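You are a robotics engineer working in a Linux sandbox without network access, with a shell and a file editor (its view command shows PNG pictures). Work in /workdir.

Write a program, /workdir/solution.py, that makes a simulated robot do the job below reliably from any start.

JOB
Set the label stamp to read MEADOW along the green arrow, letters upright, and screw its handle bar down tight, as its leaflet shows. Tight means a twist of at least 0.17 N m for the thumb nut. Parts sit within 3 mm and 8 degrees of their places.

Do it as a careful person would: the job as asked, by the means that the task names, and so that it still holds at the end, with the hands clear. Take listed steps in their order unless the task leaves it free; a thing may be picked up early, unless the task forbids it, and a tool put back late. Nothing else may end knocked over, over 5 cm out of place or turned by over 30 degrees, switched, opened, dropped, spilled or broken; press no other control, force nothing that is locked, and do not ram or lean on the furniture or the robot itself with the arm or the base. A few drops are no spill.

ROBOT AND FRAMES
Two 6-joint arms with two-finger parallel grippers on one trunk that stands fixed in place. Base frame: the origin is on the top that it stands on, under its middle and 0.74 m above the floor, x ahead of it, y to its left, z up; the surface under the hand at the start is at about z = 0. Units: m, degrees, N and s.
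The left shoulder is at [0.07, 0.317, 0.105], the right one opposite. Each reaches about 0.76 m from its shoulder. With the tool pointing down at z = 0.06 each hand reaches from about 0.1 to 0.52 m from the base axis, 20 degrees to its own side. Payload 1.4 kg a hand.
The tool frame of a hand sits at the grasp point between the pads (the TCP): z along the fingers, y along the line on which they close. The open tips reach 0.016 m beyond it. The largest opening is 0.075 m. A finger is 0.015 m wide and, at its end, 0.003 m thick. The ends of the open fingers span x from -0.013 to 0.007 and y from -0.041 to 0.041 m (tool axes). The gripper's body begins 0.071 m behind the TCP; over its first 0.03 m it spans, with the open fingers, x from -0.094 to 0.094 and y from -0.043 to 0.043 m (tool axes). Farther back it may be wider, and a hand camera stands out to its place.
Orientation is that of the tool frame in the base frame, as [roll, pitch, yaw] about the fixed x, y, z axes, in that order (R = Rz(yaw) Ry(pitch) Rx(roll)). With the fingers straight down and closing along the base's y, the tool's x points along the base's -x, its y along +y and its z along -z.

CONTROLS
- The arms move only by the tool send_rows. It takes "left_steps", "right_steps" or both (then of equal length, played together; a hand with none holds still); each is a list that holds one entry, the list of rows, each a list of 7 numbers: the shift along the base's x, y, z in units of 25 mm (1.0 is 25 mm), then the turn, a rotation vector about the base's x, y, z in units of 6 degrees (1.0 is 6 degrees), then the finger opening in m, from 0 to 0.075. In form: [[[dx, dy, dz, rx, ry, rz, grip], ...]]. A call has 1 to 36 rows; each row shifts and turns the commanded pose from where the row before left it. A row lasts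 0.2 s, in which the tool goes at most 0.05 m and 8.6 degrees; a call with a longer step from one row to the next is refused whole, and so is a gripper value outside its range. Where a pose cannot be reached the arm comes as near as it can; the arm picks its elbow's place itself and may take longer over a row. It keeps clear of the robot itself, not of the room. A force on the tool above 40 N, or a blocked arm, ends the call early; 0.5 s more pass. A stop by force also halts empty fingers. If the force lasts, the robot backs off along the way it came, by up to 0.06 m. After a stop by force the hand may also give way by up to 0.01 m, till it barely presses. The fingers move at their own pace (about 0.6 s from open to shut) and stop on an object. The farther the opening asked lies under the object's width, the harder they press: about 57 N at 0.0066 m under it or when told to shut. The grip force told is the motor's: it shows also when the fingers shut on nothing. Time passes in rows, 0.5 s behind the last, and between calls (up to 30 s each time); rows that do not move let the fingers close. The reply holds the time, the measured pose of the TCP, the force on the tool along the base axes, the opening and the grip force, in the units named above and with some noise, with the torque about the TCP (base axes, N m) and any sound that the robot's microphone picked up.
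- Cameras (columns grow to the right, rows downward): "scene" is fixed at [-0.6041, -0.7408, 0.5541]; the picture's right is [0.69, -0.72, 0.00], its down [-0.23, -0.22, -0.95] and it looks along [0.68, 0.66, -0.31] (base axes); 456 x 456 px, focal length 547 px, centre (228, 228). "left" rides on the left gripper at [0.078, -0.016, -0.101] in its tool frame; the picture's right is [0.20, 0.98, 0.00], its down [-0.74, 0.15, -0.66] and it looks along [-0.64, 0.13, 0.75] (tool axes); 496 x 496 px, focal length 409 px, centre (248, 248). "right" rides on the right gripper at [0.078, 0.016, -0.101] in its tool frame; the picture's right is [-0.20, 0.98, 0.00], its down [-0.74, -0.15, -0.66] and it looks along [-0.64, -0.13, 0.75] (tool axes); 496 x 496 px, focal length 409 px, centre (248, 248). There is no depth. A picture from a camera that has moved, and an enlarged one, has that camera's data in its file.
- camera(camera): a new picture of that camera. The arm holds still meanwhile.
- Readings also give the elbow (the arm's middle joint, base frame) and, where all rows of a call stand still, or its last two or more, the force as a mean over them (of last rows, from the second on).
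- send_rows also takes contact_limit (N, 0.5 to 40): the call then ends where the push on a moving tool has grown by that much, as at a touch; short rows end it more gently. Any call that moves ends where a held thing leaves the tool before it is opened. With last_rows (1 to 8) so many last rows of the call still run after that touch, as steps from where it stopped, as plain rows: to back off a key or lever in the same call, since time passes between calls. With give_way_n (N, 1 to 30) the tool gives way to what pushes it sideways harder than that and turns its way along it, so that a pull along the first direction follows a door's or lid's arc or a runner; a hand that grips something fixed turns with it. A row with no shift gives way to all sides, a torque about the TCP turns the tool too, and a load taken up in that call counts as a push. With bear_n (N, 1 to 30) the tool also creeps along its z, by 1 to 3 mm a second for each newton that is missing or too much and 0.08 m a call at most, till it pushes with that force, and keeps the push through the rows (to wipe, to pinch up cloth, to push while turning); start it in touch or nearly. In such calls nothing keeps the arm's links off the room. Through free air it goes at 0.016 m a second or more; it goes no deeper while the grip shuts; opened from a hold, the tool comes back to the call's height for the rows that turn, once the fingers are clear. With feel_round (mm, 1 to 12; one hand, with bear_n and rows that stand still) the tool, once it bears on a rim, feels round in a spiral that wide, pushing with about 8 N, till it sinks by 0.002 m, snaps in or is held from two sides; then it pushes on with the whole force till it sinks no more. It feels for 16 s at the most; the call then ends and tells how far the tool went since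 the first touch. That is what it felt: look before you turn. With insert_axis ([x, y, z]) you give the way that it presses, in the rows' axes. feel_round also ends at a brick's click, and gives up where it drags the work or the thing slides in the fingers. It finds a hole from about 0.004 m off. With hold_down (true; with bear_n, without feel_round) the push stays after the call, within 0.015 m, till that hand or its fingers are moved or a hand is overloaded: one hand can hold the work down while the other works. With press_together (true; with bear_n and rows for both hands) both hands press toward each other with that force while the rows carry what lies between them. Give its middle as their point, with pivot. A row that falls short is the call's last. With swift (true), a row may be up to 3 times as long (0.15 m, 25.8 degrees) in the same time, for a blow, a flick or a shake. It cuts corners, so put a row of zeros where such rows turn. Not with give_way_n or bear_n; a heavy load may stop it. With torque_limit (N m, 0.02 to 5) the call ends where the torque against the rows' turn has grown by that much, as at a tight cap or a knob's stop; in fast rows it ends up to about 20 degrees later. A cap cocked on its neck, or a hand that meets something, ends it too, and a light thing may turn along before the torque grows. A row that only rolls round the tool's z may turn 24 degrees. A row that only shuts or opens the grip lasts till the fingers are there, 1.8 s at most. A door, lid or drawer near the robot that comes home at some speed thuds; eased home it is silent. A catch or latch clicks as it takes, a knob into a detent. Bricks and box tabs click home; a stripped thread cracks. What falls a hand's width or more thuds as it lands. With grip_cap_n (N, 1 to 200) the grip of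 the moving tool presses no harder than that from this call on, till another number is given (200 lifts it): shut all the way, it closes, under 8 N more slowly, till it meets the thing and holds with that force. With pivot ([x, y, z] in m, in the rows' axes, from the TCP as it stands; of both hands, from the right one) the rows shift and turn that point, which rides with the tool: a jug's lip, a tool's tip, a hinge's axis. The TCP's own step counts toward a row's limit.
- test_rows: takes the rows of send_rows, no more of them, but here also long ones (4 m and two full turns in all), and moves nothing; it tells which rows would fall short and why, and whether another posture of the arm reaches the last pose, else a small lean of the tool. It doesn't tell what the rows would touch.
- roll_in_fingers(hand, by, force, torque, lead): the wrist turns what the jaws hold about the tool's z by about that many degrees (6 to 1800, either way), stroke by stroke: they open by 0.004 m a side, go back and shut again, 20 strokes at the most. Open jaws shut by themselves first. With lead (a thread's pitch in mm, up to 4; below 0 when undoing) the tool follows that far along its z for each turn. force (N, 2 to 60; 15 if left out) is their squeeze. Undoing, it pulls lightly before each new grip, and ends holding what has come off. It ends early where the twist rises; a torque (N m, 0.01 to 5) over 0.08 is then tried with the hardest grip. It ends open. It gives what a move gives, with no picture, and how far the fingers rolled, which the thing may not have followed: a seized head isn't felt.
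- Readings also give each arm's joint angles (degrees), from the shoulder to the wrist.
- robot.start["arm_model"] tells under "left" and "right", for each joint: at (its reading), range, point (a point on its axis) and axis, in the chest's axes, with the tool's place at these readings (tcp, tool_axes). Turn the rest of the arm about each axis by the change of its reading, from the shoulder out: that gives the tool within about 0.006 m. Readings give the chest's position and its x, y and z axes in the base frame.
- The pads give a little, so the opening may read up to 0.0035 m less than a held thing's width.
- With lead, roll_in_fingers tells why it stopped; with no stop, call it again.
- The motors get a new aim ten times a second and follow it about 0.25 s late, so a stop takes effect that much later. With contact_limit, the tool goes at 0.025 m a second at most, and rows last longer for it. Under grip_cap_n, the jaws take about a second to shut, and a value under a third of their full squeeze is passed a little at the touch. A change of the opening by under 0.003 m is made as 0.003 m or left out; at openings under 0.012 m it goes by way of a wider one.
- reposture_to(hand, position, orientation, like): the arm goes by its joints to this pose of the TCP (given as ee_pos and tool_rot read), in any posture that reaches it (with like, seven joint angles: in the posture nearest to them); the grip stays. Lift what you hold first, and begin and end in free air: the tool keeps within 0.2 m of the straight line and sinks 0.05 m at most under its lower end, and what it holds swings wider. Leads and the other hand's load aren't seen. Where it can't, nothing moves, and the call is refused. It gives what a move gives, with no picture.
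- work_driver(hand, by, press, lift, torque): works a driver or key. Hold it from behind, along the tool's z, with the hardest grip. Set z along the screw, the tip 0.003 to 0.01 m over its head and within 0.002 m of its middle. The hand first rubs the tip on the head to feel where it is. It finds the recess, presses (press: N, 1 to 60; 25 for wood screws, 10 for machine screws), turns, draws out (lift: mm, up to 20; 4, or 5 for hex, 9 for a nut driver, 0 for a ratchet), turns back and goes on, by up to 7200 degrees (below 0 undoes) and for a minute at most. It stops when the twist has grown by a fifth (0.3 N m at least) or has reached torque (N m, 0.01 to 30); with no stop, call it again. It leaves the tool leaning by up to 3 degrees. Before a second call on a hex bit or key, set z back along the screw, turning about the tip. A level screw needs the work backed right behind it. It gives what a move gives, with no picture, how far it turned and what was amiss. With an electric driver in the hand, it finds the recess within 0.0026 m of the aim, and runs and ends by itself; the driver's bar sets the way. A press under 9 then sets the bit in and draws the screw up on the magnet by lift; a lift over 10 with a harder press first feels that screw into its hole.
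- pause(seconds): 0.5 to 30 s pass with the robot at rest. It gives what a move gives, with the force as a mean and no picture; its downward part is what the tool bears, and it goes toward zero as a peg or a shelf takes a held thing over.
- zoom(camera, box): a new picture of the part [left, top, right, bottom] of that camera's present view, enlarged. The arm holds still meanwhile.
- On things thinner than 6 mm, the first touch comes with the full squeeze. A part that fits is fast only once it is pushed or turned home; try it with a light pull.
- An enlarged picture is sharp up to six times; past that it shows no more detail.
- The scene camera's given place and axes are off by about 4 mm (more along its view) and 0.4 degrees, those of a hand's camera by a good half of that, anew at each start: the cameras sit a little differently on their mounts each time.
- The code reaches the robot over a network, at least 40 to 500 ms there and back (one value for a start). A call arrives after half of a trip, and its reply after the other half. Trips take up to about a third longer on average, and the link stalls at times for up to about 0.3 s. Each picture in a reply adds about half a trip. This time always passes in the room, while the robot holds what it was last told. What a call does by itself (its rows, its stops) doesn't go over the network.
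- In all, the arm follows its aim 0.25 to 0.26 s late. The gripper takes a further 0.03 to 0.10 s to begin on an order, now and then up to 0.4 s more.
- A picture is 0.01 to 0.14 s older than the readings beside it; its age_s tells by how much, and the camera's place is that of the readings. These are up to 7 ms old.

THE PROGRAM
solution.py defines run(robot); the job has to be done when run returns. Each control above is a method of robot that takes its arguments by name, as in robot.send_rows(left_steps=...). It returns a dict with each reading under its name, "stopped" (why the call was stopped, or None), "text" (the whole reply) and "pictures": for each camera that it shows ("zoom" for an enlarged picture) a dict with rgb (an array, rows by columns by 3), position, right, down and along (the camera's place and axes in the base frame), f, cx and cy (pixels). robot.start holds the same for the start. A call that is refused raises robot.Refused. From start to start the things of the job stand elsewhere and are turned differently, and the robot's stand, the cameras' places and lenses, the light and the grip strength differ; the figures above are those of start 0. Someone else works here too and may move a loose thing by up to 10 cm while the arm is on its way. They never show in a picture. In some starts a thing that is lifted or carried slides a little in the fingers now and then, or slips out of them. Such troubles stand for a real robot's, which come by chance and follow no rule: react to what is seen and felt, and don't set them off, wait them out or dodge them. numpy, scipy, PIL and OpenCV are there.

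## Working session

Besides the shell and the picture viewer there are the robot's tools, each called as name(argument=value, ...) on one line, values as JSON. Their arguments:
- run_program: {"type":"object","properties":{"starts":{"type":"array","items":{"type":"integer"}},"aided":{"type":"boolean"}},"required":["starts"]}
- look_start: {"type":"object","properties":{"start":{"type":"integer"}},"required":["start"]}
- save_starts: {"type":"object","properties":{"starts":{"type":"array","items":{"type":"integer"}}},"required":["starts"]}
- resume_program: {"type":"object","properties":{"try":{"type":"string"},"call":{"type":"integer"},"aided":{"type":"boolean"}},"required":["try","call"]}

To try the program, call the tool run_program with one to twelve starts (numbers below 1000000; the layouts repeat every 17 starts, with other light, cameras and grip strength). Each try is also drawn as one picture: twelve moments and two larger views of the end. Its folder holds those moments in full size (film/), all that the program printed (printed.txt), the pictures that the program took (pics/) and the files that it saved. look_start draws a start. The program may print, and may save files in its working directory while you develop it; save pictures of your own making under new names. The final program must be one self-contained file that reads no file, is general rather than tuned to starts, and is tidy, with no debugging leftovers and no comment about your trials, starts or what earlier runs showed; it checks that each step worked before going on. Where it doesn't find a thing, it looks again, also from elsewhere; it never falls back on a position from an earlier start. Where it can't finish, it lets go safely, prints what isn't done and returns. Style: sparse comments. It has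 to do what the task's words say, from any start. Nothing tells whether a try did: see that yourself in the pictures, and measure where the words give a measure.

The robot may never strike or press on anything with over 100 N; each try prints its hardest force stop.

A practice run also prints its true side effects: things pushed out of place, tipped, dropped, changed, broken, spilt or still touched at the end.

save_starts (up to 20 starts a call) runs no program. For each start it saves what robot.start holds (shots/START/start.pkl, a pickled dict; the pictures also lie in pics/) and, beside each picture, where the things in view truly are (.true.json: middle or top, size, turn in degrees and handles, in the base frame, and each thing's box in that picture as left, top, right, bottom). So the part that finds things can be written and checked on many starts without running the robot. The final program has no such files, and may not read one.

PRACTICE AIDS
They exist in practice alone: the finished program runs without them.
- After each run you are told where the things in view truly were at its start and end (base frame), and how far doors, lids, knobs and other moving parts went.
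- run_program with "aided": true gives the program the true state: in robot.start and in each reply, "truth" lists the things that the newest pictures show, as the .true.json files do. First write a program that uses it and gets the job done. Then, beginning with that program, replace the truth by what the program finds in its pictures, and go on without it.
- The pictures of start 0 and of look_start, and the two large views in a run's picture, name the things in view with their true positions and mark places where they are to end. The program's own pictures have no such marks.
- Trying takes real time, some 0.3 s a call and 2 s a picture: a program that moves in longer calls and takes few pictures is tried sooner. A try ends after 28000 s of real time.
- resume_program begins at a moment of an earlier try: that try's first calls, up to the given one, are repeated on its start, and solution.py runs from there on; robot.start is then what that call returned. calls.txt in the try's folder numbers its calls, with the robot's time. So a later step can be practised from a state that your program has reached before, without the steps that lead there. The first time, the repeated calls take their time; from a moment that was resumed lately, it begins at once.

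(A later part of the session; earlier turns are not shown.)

```bash
cd /workdir && cat src/5_world.py src/6_find.py
```

```text
# ---------------------------------------------------------------- looking and moving among the things

class Bench:
    def __init__(self, robot):
        self.robot, self.belief = robot, Belief()
        self.arms = [Arm(robot, hand, self.belief) for hand in ("left", "right")]
        self.active, self.refused = self.arms[1], set()
        self.frame = Thing(self.belief, "stamp frame", "frame", frame_shape())
        self.holder = Thing(self.belief, "letter holder", "holder", holder_shape())
        self.leaflet = Thing(self.belief, "leaflet", "leaflet", leaflet_shape())
        self.blocks = [Thing(self.belief, "letter " + c, "block", block_shape(c), HUES[c]) for c in WORD]
        self.bar = Thing(self.belief, "handle bar", "bar", bar_shape())
        self.nuts = [Thing(self.belief, f"thumb nut {i}", "nut", nut_shape(), HUES["brass"]) for i in (1, 2)]
        self.parts = [*self.blocks, self.bar, *self.nuts]
        self.things = [self.frame, self.holder, self.leaflet, *self.parts]
        self.rim = np.vstack([ring(0.27, 0) + arm.chain.base for arm in self.arms])

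    def standing(self, *but):
        return [t for t in self.things if t.known and t not in but and all(t is not arm.load for arm in self.arms)]

    def ground(self, *but):
        bodies = [carry(t.pose, solid.points) for t in self.standing(*but) for solid in t.shape.solids]
        rim = np.vstack([self.rim, *bodies])
        bodies += [ring(r, z) * MM for r, z in ((47, 45), (36, 85), (20, 600))]
        bodies += [ring(38, 400) * MM + arm.chain.base for arm in self.arms]
        if self.bar.carrier and not self.frame.known:
            bodies.append(ring(0.12, 0.1) + self.frame.last)
        return Ground(bodies, rim)

    def screen(self, arm, views, thing, centre):
        """Tells the views what may hide the thing."""
        camera, tool = inv(arm.camera()), inv(arm.mount)
        blockers = [(solid, tool, 1.5 * MM) for solid in gripper_solids(arm.width)]
        if arm.load and arm.load is not thing:
            blockers += [(solid, tool @ arm.hold, 1.5 * MM) for solid in arm.load.shape.solids]
        for other in self.standing(thing, self.leaflet):
            if norm(other.centre - centre) < other.radius + thing.radius + 0.06 and other.carrier is not thing:
                blockers += [(solid, camera @ other.pose, 0.7 * MM) for solid in other.shape.solids
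                             if solid.outside(carry(inv(other.pose), centre)) or thing.radius > 0.05]
        for view in views:
            view.blockers = blockers

    def close_up(self, arm, view, P, radius):
        """An enlarged picture of a ball round the point P in the camera."""
        half = np.clip(view.f * radius / P[2], 42, view.size.min() / 2)
        u, v = np.clip(view.project(P), half, view.size - half)
        return arm.see([int(u - half), int(v - half), int(u + half), int(v + half)])

    def sight(self, arm, thing, views, drift=0.0):
        """Finds the thing near where it is thought to be, and learns from it. It may have shifted by `drift`."""
        self.screen(arm, views, thing, thing.centre)
        X, H = self.belief.expect(arm, thing)
        loose = H[:, thing.part] * drift * np.array([1, 1, 0, 0, 0, 0.5 / thing.radius])
        spread = H @ self.belief.P @ H.T * 4 + loose @ loose.T + np.diag([0.5 * MM] * 3 + [0.3 * DEG] * 3) ** 2
        upright, middle = X[:3, :3] @ thing.pose[2, :3], carry(X, thing.middle)
        reach = 3 + 1.5 * np.sqrt(np.linalg.eigvalsh(spread[:3, :3])[-1]) * views[0].f / max(middle[2], 0.05)
        doubt, step = min(np.sqrt(spread[3:, 3:].trace()) / DEG, 30), 0.1 / thing.radius
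        turns = np.arange(-(doubt // step), doubt // step + 1) * step * DEG
        starts = slide(views[0], thing.shape, [about(middle, rot(upright * a)) @ X for a in turns], reach)
        fits = [Fit(views, thing.shape, Y, X, spread) for Y in [X] + [Y for _, Y in starts[:2]]]
        fit = max(fits, key=lambda fit: fit.share)
        if fit.share < 0.68 or fit.count < (30 if drift else 20):
            return False
        return self.learn(arm, thing, fit, 25 if drift else 60) or (drift > 0 and self.adopt(arm, thing, fit))

    def gone(self, arm, thing, view, drift=0.0):
        """Whether the thing is not sighted although its place is in plain view."""
        if self.sight(arm, thing, [view], drift):
            return False
        return not thing.known or view.edges(thing.shape, inv(arm.camera()) @ thing.pose)[0][:, 9].sum() > 35

    def learn(self, arm, thing, fit, limit):
        """Takes the fit into the belief unless it is too far from what was expected."""
        if thing.kind == "nut":  # its spin cannot be seen
            fit.spin(bearing((inv(fit.X) @ inv(arm.camera()) @ thing.pose)[:3, 0]))
        noise = np.linalg.inv(fit.info + np.diag([1 / 0.05] * 3 + [1.0] * 3) ** 2)
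        seen = nudge(fit.X, noise @ fit.pull)
        noise[3, 3] += (3 * DEG) ** 2 * (thing.kind == "bar")  # its roll is easily misjudged
        if self.belief.surprise(arm, thing, seen, noise) > limit:
            return False
        self.belief.update(arm, thing, seen, noise)
        arm.tuned = True
        thing.sightings += fit.share > 0.8
        return True

    def adopt(self, arm, thing, fit):
        """Gives the thing a new place: flat on the table if the fit allows, else on or against something."""
        X, last = arm.camera() @ fit.X, thing.centre if thing.known else thing.last
        thing.put(thing.flat(X), 0.03, 20)
        if self.learn(arm, thing, fit, 25) or (thing.kind == "nut" and self.sight(arm, thing, fit.views)):
            return True
        thing.put(X, 0.02, 10, 0.02, 10)
        propped = self.ground(thing, self.leaflet).room(X, thing.points, 20) < 6 * MM
        if thing in self.parts and last is not None and propped and carry(X, thing.points)[:, 2].min() > -6 * MM:
            return self.learn(arm, thing, fit, 25)
        if fit.share > 0.95 and fit.count > 90:  # too clear to be a mistake, so the arm is misjudged
            self.belief.fade(arm.part, 1, arm.DOUBT / 2)
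        thing.lose(last)
        self.refused.add(thing)
        return False

    def check_hold(self, arm, sure=True):
        """Measures how the load sits in the fingers, and gives the pictures."""
        thing, views = arm.load, [arm.see()]
        self.check_grip(arm)
        X = inv(arm.mount) @ arm.hold
        if thing.kind != "bar":
            views.append(self.close_up(arm, views[0], carry(X, thing.middle), thing.radius + 0.016))
        self.screen(arm, views, thing, carry(arm.tool() @ arm.hold, thing.middle))
        across, spread = arm.hold[1, :3], np.zeros((6, 6))
        spread[:3, :3] = (5 * MM) ** 2 * (np.eye(3) - 0.97 * np.outer(across, across))
        spread[3:, 3:] = (3 * DEG) ** 2 * (np.eye(3) + 8 * np.outer(across, across))

        def worth(fit):
            distance, angle = apart(X, fit.X)
            return fit.share - 0.18 * (distance > 3 * MM or angle > 5) - 0.2 * (fit.count < 30)

        fits = [Fit(views[-1:], thing.shape, X, X, spread, reaches) for reaches in ((3, 2, 2), (9, 6, 4, 3, 2, 2))]
        if max(fit.share for fit in fits) < 0.88:
            swings = [inv(arm.mount) @ about(TIP / 2, ry(a) @ rz(b)) @ arm.hold
                      for a in range(-40, 41, 5) for b in ((0, -4, 4, -8, 8) if thing.kind == "bar" else (0,))]
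            starts = slide(views[-1], thing.shape, swings, 0.1 * views[-1].f)
            fits += [Fit(views[-1:], thing.shape, Y, Y, spread, (14, 9, 6, 4, 3, 2, 2)) for _, Y in starts[:5]]
        fit = max(fits, key=worth)
        if worth(fit) > 0.62:
            arm.hold = arm.mount @ fit.X
        elif sure:
            raise Setback(f"cannot see how the {thing.name} is held")
        return views

    def check_grip(self, arm):
        if arm.load and arm.width < 0.008:
            thing, arm.load = arm.load, None
            thing.lose(carry(arm.tool() @ arm.hold, thing.middle))
            raise Setback(f"the {thing.name} slipped out")

    def swept(self, arm):
        points = list(gripper_points(arm.width if arm.load else max(arm.width, arm.opening), arm.mount[:3, 3]))
        if arm.load:
            points.append(carry(arm.hold, arm.load.bulk))
        return np.vstack(points)

    def travel(self, arm, T, pace=0.04):
        """Goes up, across and down to the tool pose T; with the arm drawn in on the way if need be."""
        arm.take_aim()
        ground, points, here = self.ground(), self.swept(arm), arm.tool()
        if arm.chain.margin(arm.joints(T)) < -1:
            raise Setback(f"the {arm.hand} arm cannot reach")
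        doubtful = []
        for level in (0.11, 0.14, 0.17, 0.08, 0.05):
            up, down = (arm.rise(A, max(level - carry(A, points)[:, 2].min(), 0.001)) for A in (here, T))
            for tuck in (None, (0, -2, -5, 0), arm.TUCKED[1:5], (-15, -5, -5, 0)):
                drawn_in = [] if tuck is None else [np.r_[q[0], tuck, q[5]] for q in (up[-1], down[-1])]
                legs = zip([up[-1], *drawn_in], [*drawn_in, down[-1]])
                across = np.vstack([np.linspace(a, b, int(np.abs(b - a).max() / 2) + 2) for a, b in legs])
                poses = np.array([arm.tool(q) for q in across])
                room = np.minimum(ground.room(poses, points, 20), ground.room(poses, points, 2) - 0.01)
                overhang = ground.overhang(poses, points)
                fault = (max(min(0.008, room[0] - 0.002, room[-1] - 0.002) - room.min(), 0)
                         + max(overhang.max() - overhang[[0, -1]].max() - 0.003, 0)
                         + max(min(level - 0.01, 0.1) - min(carry(A, points)[:, 2].min() for A in poses), 0))
                way = np.array([*up, *across, *down[::-1], arm.joints(T)])
                if fault or level < 0.1:
                    doubtful.append((fault + 0.004 * (level < 0.1), way))
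                elif self.open_way(arm, way):
                    return arm.follow(way, pace)
        for fault, way in sorted(doubtful, key=lambda way: way[0]):
            if fault < 0.012 and self.open_way(arm, way):
                return arm.follow(way, pace / 2)
        raise Setback(f"no free way for the {arm.hand} arm")

    def open_way(self, arm, way):
        length = np.cumsum(np.r_[0, norm(np.diff(way, axis=0))])
        checks = way[np.searchsorted(length, np.linspace(0.03, 0.999, 30) * length[-1])]
        return not arm.barred(np.clip(arm.ahead(checks)[0], arm.chain.low + 0.3, arm.chain.high - 0.3))

    def park(self, arm):
        q = arm.TUCKED + [50 * arm.side, 0, 0, 0, 0, 0]
        if np.abs(arm.q - q).max() > 5:
            self.travel(arm, arm.tool(q))

    def use(self, arm):
        self.active = arm
        for other in self.arms:
            if other is not arm:
                self.park(other)


# ---------------------------------------------------------------- searching the table

CELL = 0.004
TABLE = np.stack(np.meshgrid(np.arange(-0.1, 0.9, CELL), np.arange(-0.8, 0.8, CELL), [0.0], indexing="ij"), -1)[:, :, 0]
PLACES = TABLE[::5, ::5].reshape(-1, 3) + 0.015 * EZ
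LOOKOUTS = np.array([[base, shoulder, elbow, -5, yaw, roll] for base in range(-90, 91, 15)
                     for shoulder, elbow in ((-25, 25), (-12, 10), (0, -2), (20, -28), (31, -42))
                     for yaw, roll in ((0, 0), (-10, 55), (10, -55), (-8, 105), (8, -105))], float)

# Large things from above: rectangles in mm, painted in turn with how much table, wood and other colours speak for them.
PATTERNS = {
    "frame": [((-140, 140, -62, 62), (0.7, 0, -0.7)), ((-114, 114, -36, 36), (-1, 0, 1))],
    "holder": [((-100, 100, -80, 80), (0, -1, 0)), ((-78, 78, -58, 58), (-1, 1, 0))],
    "bar": [((-122, 122, -36, 36), (0.1, -0.5, 0)), ((-100, 100, -14, 14), (-0.5, 1, 0))],
    "leaflet": [((-250, 250, -30, 0), (1, 0, 0)), ((-250, 250, 0, 50), (2, 0, 0)),
                ((-210, 210, 0, 50), (-1.5, 0, 0.5))],
}

# Small things, in mm: the corners of the coloured part, and points that look like wood where they show beside it.
OUTLINES = {"block": (corners((-10, 10), (-12, 12), (SHANK, BLOCK_TOP)), corners((-5, 5), (-5, 5), (3, 8, 13))),
            "nut": (np.r_[ring(7.5, 0, n=8), ring(12.3, 4, n=12), ring(12.3, NUT_TOP, n=12)], ring(5, 9))}
TUMBLES = Rotation.random(15000, random_state=0).as_matrix()


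class Snapshot:
    """A picture sorted by colour, with the camera's cast taken off by the table's hue."""

    def __init__(self, view, mask=None):
        r, g, b = np.moveaxis(np.log(view.img + 6), 2, 0)
        mask = np.ones(r.shape, np.uint8) if mask is None else mask
        self.view, self.mask, self.hue = view, mask, np.complex64(0.87 * (r - b) + 1j * (g - (r + b) / 2))
        table = (np.abs(self.hue.imag - 0.23) < 0.13) & (np.abs(self.hue.real) < 0.4) & (mask > 0)
        if table.mean() > 0.05:
            self.hue += HUES["table"] - np.median(self.hue.real[table]) - 1j * np.median(self.hue.imag[table])
        table = np.abs(self.hue - HUES["table"]) < 0.08
        wood = (np.abs(np.angle(self.hue / HUES["wood"])) < 0.5) & (np.abs(np.abs(self.hue) - 0.38) < 0.22)
        self.classes = np.uint8(np.dstack([table, wood, ~table & ~wood, mask]) * mask[..., None] * 255)

    def shows_table(self, P):
        """Whether a fair part of these points in the camera show the table; at the leaflet's drawings they do not."""
        uv = self.view.project(P)
        near = self.view.sample(uv[None], self.classes)[0][self.view.inside(uv)].sum(0)
        return near[0] > 0.25 * near[3]

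    def like(self, hue):
        share = self.hue / hue
        return self.mask & (np.abs(share) > 0.55) & (np.abs(np.angle(share)) < (0.24 if hue.real > 0 else 0.45))

    def blobs(self, camera, hue):
        """Points in the camera where a patch of this hue has about the size of a small part."""
        like = cv2.morphologyEx(self.like(hue), cv2.MORPH_CLOSE, np.ones((7, 7)))
        _, _, stats, centres = cv2.connectedComponentsWithStats(like)
        for i in np.argsort(-stats[1:, 4]) + 1:
            ray = self.view.ray(centres[i])
            P = ray * (camera[2, 3] - 0.02) / max(-camera[2, :3] @ ray, 0.01)
            if norm(P) < 0.56 and 130 < stats[i, 4] * (P[2] / self.view.f / MM) ** 2 < 2000:
                yield P

    def tumbled(self, thing, P):
        """Poses of any tilt near P in the camera, whose outline best matches the largest patch of the thing's hue."""
        like = cv2.morphologyEx(self.like(thing.hue), cv2.MORPH_OPEN, np.ones((3, 3)))
        like = cv2.morphologyEx(like, cv2.MORPH_CLOSE, np.ones((21, 21)))
        count, patches, stats, _ = cv2.connectedComponentsWithStats(like)
        if count < 2:
            return []
        patch, ways = patches == 1 + stats[1:, 4].argmax(), ring(1, 0, n=24)[:, :2]
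        extent = (np.argwhere(patch)[:, ::-1] @ ways.T).max(0)
        middle = extent @ ways / 12
        extent -= ways @ middle
        head, shank = (points * MM for points in OUTLINES[thing.kind])
        turned = (head - head.mean(0)) @ TUMBLES.swapaxes(1, 2)
< truncated lines 262-268 >
...      misfit = norm(reach * scale[:, None] - extent) / extent.mean()
        cost = 10 * misfit + (np.log(scale) / 0.15) ** 2 - 3 * wood.mean(1)
        return [pose(TUMBLES[i], at[i]) for i in np.argsort(cost)[:200]]


def from_above(view, classes, camera, height, steepest=0.33):
    """The shares of table, wood, other colours and all that is seen, on the level plane at this height."""
    P = carry(inv(camera), TABLE + height * EZ)
    uv = view.project(P)
    seen = (P[..., 2] > 0.02) & view.inside(uv) & (camera[2, 3] - height > steepest * norm(P))
    return view.sample(np.clip(uv, -1, 1e4), classes) * np.float32(seen[..., None] / 255)


def match(top, pattern, step, turns=180):
    """The best few places of a pattern in a view from above, as (score, pose)."""
    half = int(np.hypot(*np.abs(pattern[0][0])[1:3]) * MM / CELL) + 8
    padded = np.pad(np.float32(top[..., :3]), ((half, half), (half, half), (0, 0)))
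    u, scores = np.arange(-half, half + 1) * CELL / MM, []
    for yaw in range(0, turns, step):
        kernel, w = np.zeros((len(u), len(u), 3), np.float32), (u[:, None] + 1j * u) * np.exp(-1j * yaw * DEG)
        for (x0, x1, y0, y1), weights in pattern:
            kernel[(x0 <= w.real) & (w.real < x1) & (y0 <= w.imag) & (w.imag < y1)] = weights
        scores.append(cv2.matchTemplate(padded, kernel, cv2.TM_CCORR) / kernel.max(2).sum())
    best, yaw = np.max(scores, 0), np.argmax(scores, 0) * step
    for _ in range(3):
        at = np.unravel_index(best.argmax(), best.shape)
        yield best[at], pose(rz(yaw[at]), TABLE[at])
        best[norm(TABLE - TABLE[at]) < 0.06] = 0


class Finder(Bench):
    LOOSE = np.diag([0.02] * 3 + [12 * DEG] * 3) ** 2

    def __init__(self, robot):
        super().__init__(robot)
        self.album, self.chart, self.searched = [], np.zeros((*TABLE.shape[:2], 4)), set()
        self.blind, self.surveyed = True, False
        view = View(robot.start["pictures"]["scene"])
        self.widen_rim(from_above(view, Snapshot(view).classes, view.told, 0, 0.2))

    def widen_rim(self, top):
        table = cv2.morphologyEx(np.uint8(top[..., 0] > 0.5), cv2.MORPH_OPEN, np.ones((7, 7)))
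        points = np.vstack([self.rim, TABLE[table > 0]])
        self.rim = points[ConvexHull(points[:, :2]).vertices]

    def open_part(self, arm, view, things=()):
        """The pixels that neither the gripper nor one of these things covers."""
        mask = np.ones(view.rgb.shape[:2], np.uint8)
        bodies = [carry(inv(arm.mount), solid.points) for solid in gripper_solids(arm.width)]
        bodies += [carry(inv(arm.camera()) @ t.pose, solid.points) for t in things for solid in t.shape.solids]
        for P in bodies:
            if P[:, 2].min() > 0.005:
                cv2.fillConvexPoly(mask, cv2.convexHull(np.int32(view.project(P))), 0)
        return cv2.erode(mask, np.ones((9, 9)))

    def coverage(self, camera, view, mask):
        """How well a small part would show at each place."""
        P = carry(inv(camera), PLACES)
        uv, distance = view.project(P), norm(P)
        u, v = np.int32(np.clip(uv, 0, view.size - 1)).T
        steep = np.clip((camera[2, 3] / distance - 0.42) / 0.2, 0, 1)
        return mask[v, u] * view.inside(uv, 25) * steep * np.clip((0.56 - distance) / 0.15, 0, 1)

    def go_and_look(self, weight, used, arms=None):
        """Takes the arm and posture that show most of the weighted places."""
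        ground, choices = self.ground(), []
        for arm in arms or self.arms:
            mask = cv2.erode(self.open_part(arm, arm.view), np.ones((31, 31)))
            poses, points = np.array([arm.tool(q) for q in LOOKOUTS]), self.swept(arm)
            free = (ground.room(poses, points, 20) > 0.03) & (ground.overhang(poses, points) == 0)
            for i in np.flatnonzero(free & (LOOKOUTS[:, 1] <= (0 if self.blind else 90))):
                way = np.abs(LOOKOUTS[i] - arm.q) @ [1, 1, 1, 0, 0, 0.4] + 150 * (arm is not self.active)
                gain = weight @ self.coverage(poses[i] @ arm.mount, arm.view, mask) / (200 + way)
                choices.append((gain * ((arm, i) not in used), arm, i))
        _, arm, i = max(choices, key=lambda choice: choice[0])
        used.add((arm, i))
        self.use(arm)
        arm.opening = arm.WIDE
        self.travel(arm, arm.tool(LOOKOUTS[i]))
        return arm

    def identify(self, thing, view, groups):
        """Tries groups of poses in turn and gives the first fit that is good in spite of its look-alikes, or None.

        A group comes with the number of pixels by which its poses may be off.
        """
        def best(starts, *reaches):
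            fits = [Fit([view], thing.shape, X, X, self.LOOSE, (*reaches, 6, 4, 3, 2, 2)) for X in starts]
            return max(fits, key=lambda fit: fit.share if fit.share < 0.78 else 1 + (fit.share - 0.7) * fit.count)

        far = 17 if thing.hue else 6
        for poses, reach in groups:
            starts = slide(view, thing.shape, poses, reach)
            if starts and starts[0][0] > 0.2:
                fit = best([X for _, X in starts[:5]], far, 2 * far // 3)
                if fit.share > 0.45:
                    fit = best([fit.X @ twin for twin in TWINS[thing.kind]], far - 2)
                if 0.55 < fit.share < 0.95 and thing.hue and thing.last is not None:
                    middle = carry(fit.X, thing.middle)
                    swings = [about(middle, rot(w * DEG)) @ fit.X for a in (10, 20) for w in ring(a, 0, n=6)]
                    fit = best([fit.X] + [X for _, X in slide(view, thing.shape, swings, 40)[:5]], 12)
                whole = not thing.hue or view.inside(view.project(carry(fit.X, thing.points))).mean() > 0.8
                if whole and fit.share > 0.78 and fit.count > 0.45 * thing.shape.visible(fit.X)[:, 9].sum():
                    return fit
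        return None

    def likely(self, arm, shot, thing, surround):
        """Whether the thing may lie amid these points: in reach, and on the table unless it fell onto something."""
        centre = surround.mean(0)
        near = centre[0] > -0.1 and min(norm(centre - a.chain.base) for a in self.arms) < 0.68
        beside = any(norm(t.centre - centre) < t.radius + 0.02 for t in self.standing(self.leaflet))
        return near and ((beside and thing.last is not None) or shot.shows_table(carry(inv(arm.camera()), surround)))

    def guesses(self, thing, camera, P, view):
        """Groups of poses in the camera, the likelier first, in which the thing's head would show in line with P."""
        def spun(rest):
            head, way = carry(rest, [0, 0, thing.points[:, 2].max() - 0.007]), camera[:3, :3] @ P
            at = camera[:3, 3] + way * (head[2] - camera[2, 3]) / way[2]
            turns = (0,) if thing.kind == "nut" and abs(rest[2, 2]) > 0.99 else range(0, 360, 15)
            return [inv(camera) @ pose(rz(a), at) @ shift(*-head) @ rest for a in turns]

        rests = thing.rests() if thing.kind == "block" else [thing.rests()[i] for i in (0, 1, 5)]
        yield spun(rests[0]), 120
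        yield [X for rest in rests[1:] for X in spun(rest)], 120
        if thing.last is not None:
            yield Snapshot(view).tumbled(thing, P), 28

    def spot_small(self, arm, shot, thing, zooms):
        """Gives the places where the thing may lie, if it is not made out at any."""
        camera, leads = arm.camera(), []
        for P in shot.blobs(camera, thing.hue):
            centre = carry(camera, P)
            if not self.likely(arm, shot, thing, centre + ring(0.03, 0, n=24)):
                continue
            others = [carry(inv(camera), t.centre) for t in self.standing(thing) if t.hue]
            if arm.tuned and any(norm(np.cross(Q, P / norm(P))) < 0.014 for Q in others):
                continue
            key = next((key for key in zooms if norm(key - P) < 0.008), tuple(P))
            zooms[key] = zooms.get(key) or self.close_up(arm, shot.view, P, 0.035)
            self.screen(arm, [zooms[key]], thing, centre)
            fit = self.identify(thing, zooms[key], self.guesses(thing, camera, P, zooms[key]))
            same = [t for t in self.standing() if t.hue == thing.hue]
            if fit and not any(self.learn(arm, t, fit, 30) for t in same) and self.adopt(arm, thing, fit):
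                return []
            leads.append(centre)
        return leads

    def spot_large(self, arm, shot, thing):
        camera, leads = arm.camera(), []
        top = {"frame": PLATE_TOP, "holder": 18, "bar": BAR_THICK}[thing.kind] * MM
        for lift in (0, 0.04) if thing is self.bar and thing.last is not None else (0,):
            for score, X in match(from_above(shot.view, shot.classes, camera, top + lift), PATTERNS[thing.kind], 4):
                (x0, x1, y0, y1), _ = PATTERNS[thing.kind][0]
                surround = carry(X, corners(np.linspace(x0, x1, 12), (y0, y1), (top / MM,)) * MM)
                if score < 0.3 or not self.likely(arm, shot, thing, surround):
                    continue
                self.screen(arm, [shot.view], thing, X[:3, 3])
                turns = [X @ pose(rz(a + b), lift * EZ) for a in (-5, -2.5, 0, 2.5, 5) for b in (0, 180)]
                groups = [(inv(camera) @ turns @ shift(y=-rest[1, 3]) @ rest, 42)
                          for rest in thing.rests()[:1 if thing.last is None else 2]]
                fit = self.identify(thing, shot.view, groups)
                if fit and self.adopt(arm, thing, fit):
                    return []
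                leads += [X[:3, 3]] * int(score > 0.4)
        return leads

    def update_chart(self):
        """Lays the pictures so far on the table, by what is now known of the arms, and seeks the leaflet's foot."""
        self.chart[:] = 0
        for arm, q, classes in self.album:
            if arm.tuned:
                self.chart += from_above(arm.view, classes, arm.tool(q) @ arm.mount, 0)
        score, X = next(match(self.chart / np.maximum(self.chart[..., 3:], 1), PATTERNS["leaflet"], 3, 360))
        if score > 0.6:
            self.leaflet.put(X, 5 * MM, 2)
        self.blind &= not self.leaflet.known and len(self.album) < 14

    def recheck(self, arm, thing, view):
        """Sights a known thing anew. If the survey saw it only once and it is not there, that was a mistake."""
        P, unproven = carry(inv(arm.camera()), thing.centre), thing.sightings < 2 and not self.surveyed
        if view.inside(view.project(P), 20) and self.gone(arm, thing, view) and unproven and norm(P) < 0.55:
            if self.gone(arm, thing, self.close_up(arm, view, P, thing.radius + 0.012), 0.012):
                thing.lose(None)

    def look_round(self, arm):
        """Looks for all that is missing in a new picture. Gives how well each place showed, and leads to follow."""
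        view, zooms = arm.see(), {}
        shot = Snapshot(view, self.open_part(arm, view))
        loose = [t for t in self.things if not t.carrier and t is not self.leaflet]
        for thing in loose:
            if thing.known and (arm.tuned or thing is self.frame):
                self.recheck(arm, thing, view)
        leads = sum((self.spot_small(arm, shot, t, zooms) for t in loose if t.hue and not (t.known and arm.tuned)), [])
        leads += sum((self.spot_large(arm, shot, t) for t in loose if not t.hue and not t.known), [])
        known = self.standing(self.leaflet)
        leads = [p for p in leads if all(norm(p - t.centre) > 0.015 + 0.7 * t.radius for t in known)]
        if arm.tuned:
            self.widen_rim(from_above(view, shot.classes, arm.camera(), 0, 0.5))
        if not self.surveyed:
            self.album.append((arm, arm.q, shot.classes))
            self.update_chart()
        mask = cv2.erode(self.open_part(arm, view, known), np.ones((21, 21)))
        shown = [self.coverage(arm.camera(), view, part) for part in (mask, 0.7 * shot.mask)]
        return np.maximum(*shown), leads

    def around(self, point, radius):
        return np.exp(-0.5 * (norm((PLACES - point)[:, :2]) / radius) ** 2)

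    def find(self, needed, wanted=()):
        """Looks from one place after another, first where a missing thing last was."""
        r = np.min([norm(PLACES - arm.chain.base) for arm in self.arms], axis=0)
        reachable = (r > 0.06) * np.clip((0.66 - r) / 0.1, 0, 1) * np.clip(PLACES[:, 0] / 0.1 + 0.2, 0.1, 1)
        unseen, leads, followed = np.ones(len(PLACES)), [], []
        for count in range(45):
            missing = [t for t in (*needed, *(wanted if count < 18 else ())) if not t.known]
            if not missing:
                return self.searched.clear()
            weight = np.mean([np.exp(-(PLACES[:, 1] / 0.6) ** 4) if t.last is None else
                              0.01 + self.around(t.last, 0.07) + 0.1 * self.around(t.last, 0.2) for t in missing], 0)
            leads = [p for p in leads if sum(norm(p - before) < 0.05 for before in followed) < 2][:1]
            followed += leads
            weight = reachable * weight * unseen + sum(4 * self.around(p, 0.06) for p in leads)
            try:
                arm = self.go_and_look(weight, self.searched) if count else self.active
            except Setback:
                continue
            shown, leads = self.look_round(arm)
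            unseen = unseen * (1 - 0.85 * shown) + 0.003
            if not self.surveyed and sum(not thing.known for thing in self.refused) > 2:
                self.forget()
        if not all(t.known for t in needed):
            raise Setback("cannot find the " + ", the ".join(t.name for t in needed if not t.known))

    def forget(self):
        """Starts afresh, since an early sighting must have been wrong."""
        for thing in (self.frame, self.holder, *self.parts):
            thing.lose(None)
        for arm in self.arms:
            self.belief.fade(arm.part, 0, arm.DOUBT)
            arm.tuned = False
        self.refused, self.searched = set(), set()
        raise Setback("the sightings contradict each other")

    def survey(self):
        for arm in self.arms:
            for base in (0, -25, 25, -50):
                if arm.find_mount():
                    break
                self.travel(arm, arm.tool(arm.TUCKED + [base * arm.side, 0, 0, 0, 0, 0]))
        self.find([self.frame, *self.parts], [self.holder, self.leaflet])
        for arm in sorted(self.arms, key=lambda arm: arm is not self.active):
            used = set()
            for place in (-0.08, 0.08, 0):
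                self.go_and_look(self.around(carry(self.frame.pose, place * EX), 0.06), used, [arm])
                self.look_round(arm)
                self.find([self.frame, *self.parts])
        self.surveyed, self.blind = True, False

    def bare(self, points):
        """Whether the table was seen bare all round these points."""
        table = cv2.blur(np.float32(self.chart[..., 0] > 0.4 * self.chart[..., 3]), (15, 15))
        return table[tuple(np.int32((points - TABLE[0, 0])[:, :2] / CELL).T)] > 0.8
```

```bash
cd /workdir && cat src/4_plan.py && sed -n 1,154p src/0_base.py
```

```text
# ---------------------------------------------------------------- grasps and room

class Grasps:
    """Tool poses in a part's frame, each with the part's width there and whether it can be set in place so."""

    def __init__(self, poses, width, final=True, cost=0.0, force=30):
        self.poses, self.force = np.zeros((0, 4, 4)), force
        self.width, self.final, self.cost = [], np.zeros(0, bool), []
        self.add(poses, width, final, cost)

    def add(self, poses, width, final, cost):
        self.poses = np.vstack([self.poses, poses])
        self.width, self.final, self.cost = (np.r_[old, np.broadcast_to(new, len(poses))] for old, new in
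                                             ((self.width, width), (self.final, final), (self.cost, cost)))
        return self


def tool_pose(heading, lean, point, depth=0.0, aside=0.0):
    """The jaws close along a level axis, about which the tool leans; the fingertips reach `depth` past the point."""
    R = rz(heading) @ ry(-lean) @ DOWN
    return pose(R, point + R @ (np.array([aside, 0, depth]) - TIP))


def options(*ranges):
    return np.array(np.meshgrid(*ranges)).reshape(len(ranges), -1)


def block_grasps():
    heading, lean, aside = choices = options(range(0, 360, 90), range(-180, 180, 10), (-5, 0, 3))
    across = heading % 180 == 0
    final = across & (abs(lean - 10) <= 20) & (aside == 3 * ((heading == 180) & (lean < 20)))
    poses = [tool_pose(h, a, 25.5 * MM * EZ, 2 * MM * (s >= 0), s * MM) for h, a, s in choices.T]
    ends = [pose(rx(90)) @ tool_pose(h, a, 17 * MM * EY, 3 * MM) for h, a in options((0, 180), range(-180, 180, 10)).T]
    sides = Grasps(poses, np.where(across, 24 * MM, 20 * MM), final, aside ** 2 / 12)
    return sides.add(ends, BLOCK_TOP * MM, False, 1.5)


def bar_grasps():
    heading, lean = choices = options(range(0, 360, 15), range(-130, 131, 10))
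    askew = abs(heading % 180 - 90)
    poses = [tool_pose(h, a, 48 * MM * EZ, 9 * MM) for h, a in choices.T]
    return Grasps(poses, 29.6 * MM, (askew <= 30) & (abs(lean - 15) <= 15), askew / 12, 45)


def nut_grasps():
    heading, lean = options(range(0, 360, 15), range(-180, 180, 10))
    slope, below = np.sin(lean * DEG), abs(lean) > 90
    depth, aside = np.where(below, 3 - 1.7 * abs(slope), 5 - 2.5 * abs(slope)), below * 5.5 * slope
    poses = [tool_pose(h, a, 9 * MM * EZ, d * MM, s * MM) for h, a, d, s in zip(heading, lean, depth, aside)]
    return Grasps(poses, 24.6 * MM, abs(lean - 5) <= 5)


GRASPS = {"block": block_grasps(), "bar": bar_grasps(), "nut": nut_grasps()}
PLAY = 0.018


class Ground:
    """Heights of all that stands on the table, grown sideways by a few margins, and the way past the table's rim."""
    CELL, CORNER, SIZE = 0.002, np.array([-0.3, -0.9]), np.array([650, 900])

    def __init__(self, bodies, rim):
        height, outside = np.zeros(self.SIZE, np.float32), np.ones(self.SIZE, np.uint8)
        for P in sorted(bodies, key=lambda P: P[:, 2].max()):
            self.paint(height, P, float(P[:, 2].max()))
        self.grown = {m: cv2.dilate(height, cv2.getStructuringElement(cv2.MORPH_ELLIPSE, (m + 1, m + 1)))
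                      for m in (2, 6, 10, 20)}
        self.paint(outside, rim, 0)
        self.outside = cv2.distanceTransform(outside, cv2.DIST_L2, 3) * self.CELL

    def paint(self, grid, P, value):
        outline = cv2.convexHull(np.int32((P[:, 1::-1] - self.CORNER[::-1]) / self.CELL * 16))
        cv2.fillConvexPoly(grid, outline, value, shift=4)

    def under(self, T, points, grid):
        P = np.float32(points) @ np.float32(T[..., :3, :3]).swapaxes(-1, -2) + np.float32(T[..., None, :3, 3])
        cell = np.clip(np.int32((P[..., :2] - np.float32(self.CORNER)) / self.CELL + 0.5), 0, self.SIZE - 1)
        return P[..., 2], grid[cell[..., 0], cell[..., 1]]

    def room(self, T, points, margin):
        """For each pose in T, the least height of the points over the grown ground."""
        return np.subtract(*self.under(T, points, self.grown[margin])).min(-1)

    def overhang(self, T, points):
        """How far the points reach past the table as far as it was seen; a wall may stand there."""
        return self.under(T, points, self.outside)[1].max(-1)

    def hand_cost(self, T, opening, camera):
        fingers, body = gripper_points(opening, camera)
        overhang = self.overhang(T, body)
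        fits = (self.room(T, fingers, 2) > 1 * MM) & (self.room(T, body, 6) > 4 * MM) & (overhang < 0.07)
        cost = 3.0 * (self.room(T, fingers, 6) < 1 * MM) + 4.0 * (self.room(T, body, 10) < 8 * MM)
        return np.where(fits, cost + 1.5 * (self.room(T, body, 20) < 15 * MM) + 1000 * overhang, np.inf)


def grasp_costs(arms, grasps, poses, ground, lift, slant=0.2):
    """What each grasp costs with the part at each pose: an array by pose, arm and grasp; inf where it is impossible."""
    up = poses[:, 2, :3] @ grasps.poses[:, :3, 1:3].transpose(2, 1, 0)
    pairs = np.argwhere((np.abs(up[0]) < slant) & (up[1] < -0.5))
    costs = np.full((len(poses), len(arms), len(grasps.poses)), np.inf)
    for part in np.array_split(pairs, len(pairs) // 3000 + 1):
        i, k = part.T
        T = poses[i] @ grasps.poses[k]
        awkward = (np.arccos(np.clip(-T[:, 2, 2], -1, 1)) / DEG / 18) ** 2 + (T[:, 2, 1] / 0.15) ** 2 + grasps.cost[k]
        for a, arm in enumerate(arms):
            q, lifted = arm.joints(T), arm.joints(shift(z=lift) @ T)
            margin = np.minimum(arm.chain.margin(q), arm.chain.margin(lifted))
            stretch = np.maximum(q[:, 1] - 55, 0) / 15 + np.maximum(-arm.side * q[:, 0] - 62, 0) / 4
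            stretch += 0.6 * np.maximum(2.5 - arm.chain.ease(lifted), 0)
            for width in np.unique(grasps.width):
                ok = (margin > 2.5) & (grasps.width[k] == width)
                room = ground.hand_cost(T[ok], width + PLAY, arm.mount[:3, 3])
                costs[i[ok], a, k[ok]] = room + awkward[ok] + 4 / margin[ok] + stretch[ok]
    return costs
"""Sets the label stamp to MEADOW, lays the handle bar on its studs and screws both thumb nuts tight."""
import re
from collections import Counter

import cv2
import numpy as np
from scipy.spatial import ConvexHull
from scipy.spatial.transform import Rotation

MM = 0.001
DEG = np.pi / 180
EX, EY, EZ = np.eye(3)
DOWN = np.diag([-1.0, 1.0, -1.0])


class Setback(Exception):
    """A step did not work; the job looks again and retries."""


# ---------------------------------------------------------------- geometry

def rot(w):
    return cv2.Rodrigues(np.asarray(w, float))[0]


def unrot(R):
    return Rotation.from_matrix(R).as_rotvec()


def rx(deg):
    return rot(EX * deg * DEG)


def ry(deg):
    return rot(EY * deg * DEG)


def rz(deg):
    return rot(EZ * deg * DEG)


def pose(R=np.eye(3), p=(0, 0, 0)):
    T = np.eye(4)
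    T[:3, :3], T[:3, 3] = R, p
    return T


def shift(x=0.0, y=0.0, z=0.0):
    return pose(p=(x, y, z))


def about(point, R):
    return pose(R, point - R @ point)


def inv(T):
    return pose(T[:3, :3].T, -T[:3, :3].T @ T[:3, 3])


def carry(T, P):
    return np.asarray(P) @ T[:3, :3].T + T[:3, 3]


def nudge(X, d):
    return X @ pose(rot(d[3:]), d[:3])


def gap(A, B):
    D = inv(A) @ B
    return np.r_[D[:3, 3], unrot(D[:3, :3])]


def apart(A, B):
    """Distance in m and angle in degrees between two poses."""
    d = gap(A, B)
    return norm(d[:3]), norm(d[3:]) / DEG


def norm(v):
    return np.linalg.norm(v, axis=-1)


def bearing(v):
    return np.arctan2(v[1], v[0]) / DEG


def corners(x, y, z):
    return np.array([[a, b, c] for a in x for b in y for c in z], float)


def ring(r, z, x=0.0, n=16):
    a = np.arange(n) * 2 * np.pi / n
    return np.c_[x + r * np.cos(a), r * np.sin(a), np.full(n, float(z))]


def rect(x0, x1, y0, y1, z):
    return np.array([[x0, y0, z], [x1, y0, z], [x1, y1, z], [x0, y1, z]], float)


class Chain:
    """One arm's kinematics. Angles: base, shoulder, elbow, wrist pitch, wrist yaw, roll; 0 with the tool down."""
    USED = [0, 1, 3, 4, 5, 6]
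    ZERO = np.array([0, 0, 90, 90, 90, 0.0])
    AXES = np.array([EZ, EY, EY, EY, EX, EZ])

    def __init__(self, start, hand):
        model, chest = start["arm_model"][hand], np.array(start["chest position"])
        at, span, point, axis = (np.array(model[k], float)[self.USED] for k in ("at", "range", "point", "axis"))
        T, points, axes = np.eye(4), [], []
        for a, p, d in zip(axis, point + chest, self.ZERO - at):
            points.append(carry(T, p))
            axes.append(T[:3, :3] @ a)
            T = T @ about(p, rot(a / norm(a) * d * DEG))
        sign = np.sign((np.array(axes) * self.AXES).sum(1))
        self.low, self.high = np.sort((span - self.ZERO[:, None]) * sign[:, None], axis=1).T
        self.low[2] = max(self.low[2], -62)  # a straighter elbow no longer holds its aim
        self.points = np.array(points)
        self.points[:, 1] = self.points[0, 1]
        self.points[4:, 0], self.points[4:, 2] = points[5][0], points[4][2]
        self.tcp = carry(T, np.array(model["tcp"]) + chest)
        self.tcp[1] = self.points[0, 1]
        self.base = self.points[0] * [1, 1, 0]

    def fk(self, q):
        T = np.eye(4)
        for a, p, d in zip(self.AXES, self.points, q):
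            T = T @ about(p, rot(a * d * DEG))
        return T @ pose(DOWN, self.tcp)

    def ik(self, T):
        """Takes one pose or an array of them; gives NaN out of reach."""
        R = T[..., :3, :3] @ DOWN
        x, y, z = np.moveaxis(T[..., :3, 3] - R @ (self.tcp - self.points[4]) - self.base, -1, 0)
        base = np.arctan2(y, x)
        c, s = np.cos(base)[..., None], np.sin(base)[..., None]
        out, across = c * R[..., 0, :] + s * R[..., 1, :], c * R[..., 1, :] - s * R[..., 0, :]
        pitch = np.arctan2(out[..., 2], R[..., 2, 2])
        yaw, roll = -np.arcsin(np.clip(across[..., 2], -1, 1)), np.arctan2(across[..., 0], across[..., 1])
        shoulder, elbow, wrist, centre = (self.points[1:5] - self.base) @ [1j, 0, 1]
        d = z + 1j * np.hypot(x, y) - (centre - wrist) * np.exp(1j * pitch) - shoulder
        upper, fore = elbow - shoulder, wrist - elbow
        a, b, c = abs(upper), abs(fore), abs(d)
        with np.errstate(invalid="ignore"):
            q1 = np.angle(d / upper) - np.arccos((a * a + c * c - b * b) / (2 * a * c))
            q2 = np.arccos((c * c - a * a - b * b) / (2 * a * b)) - np.angle(fore / upper)
        return np.stack([base, q1, q2, pitch - q1 - q2, yaw, roll], -1) / DEG

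    def margin(self, q):
        return np.nan_to_num(np.minimum(q - self.low, self.high - q).min(-1), nan=-90)

    def ease(self, q):
        """The margin, allowing for the wrist meeting its stop early when the arm is stretched."""
        return np.fmin(self.margin(q), self.high[3] - np.maximum(-25 - q[..., 2], 0) ** 2 / 75 - q[..., 3])
```

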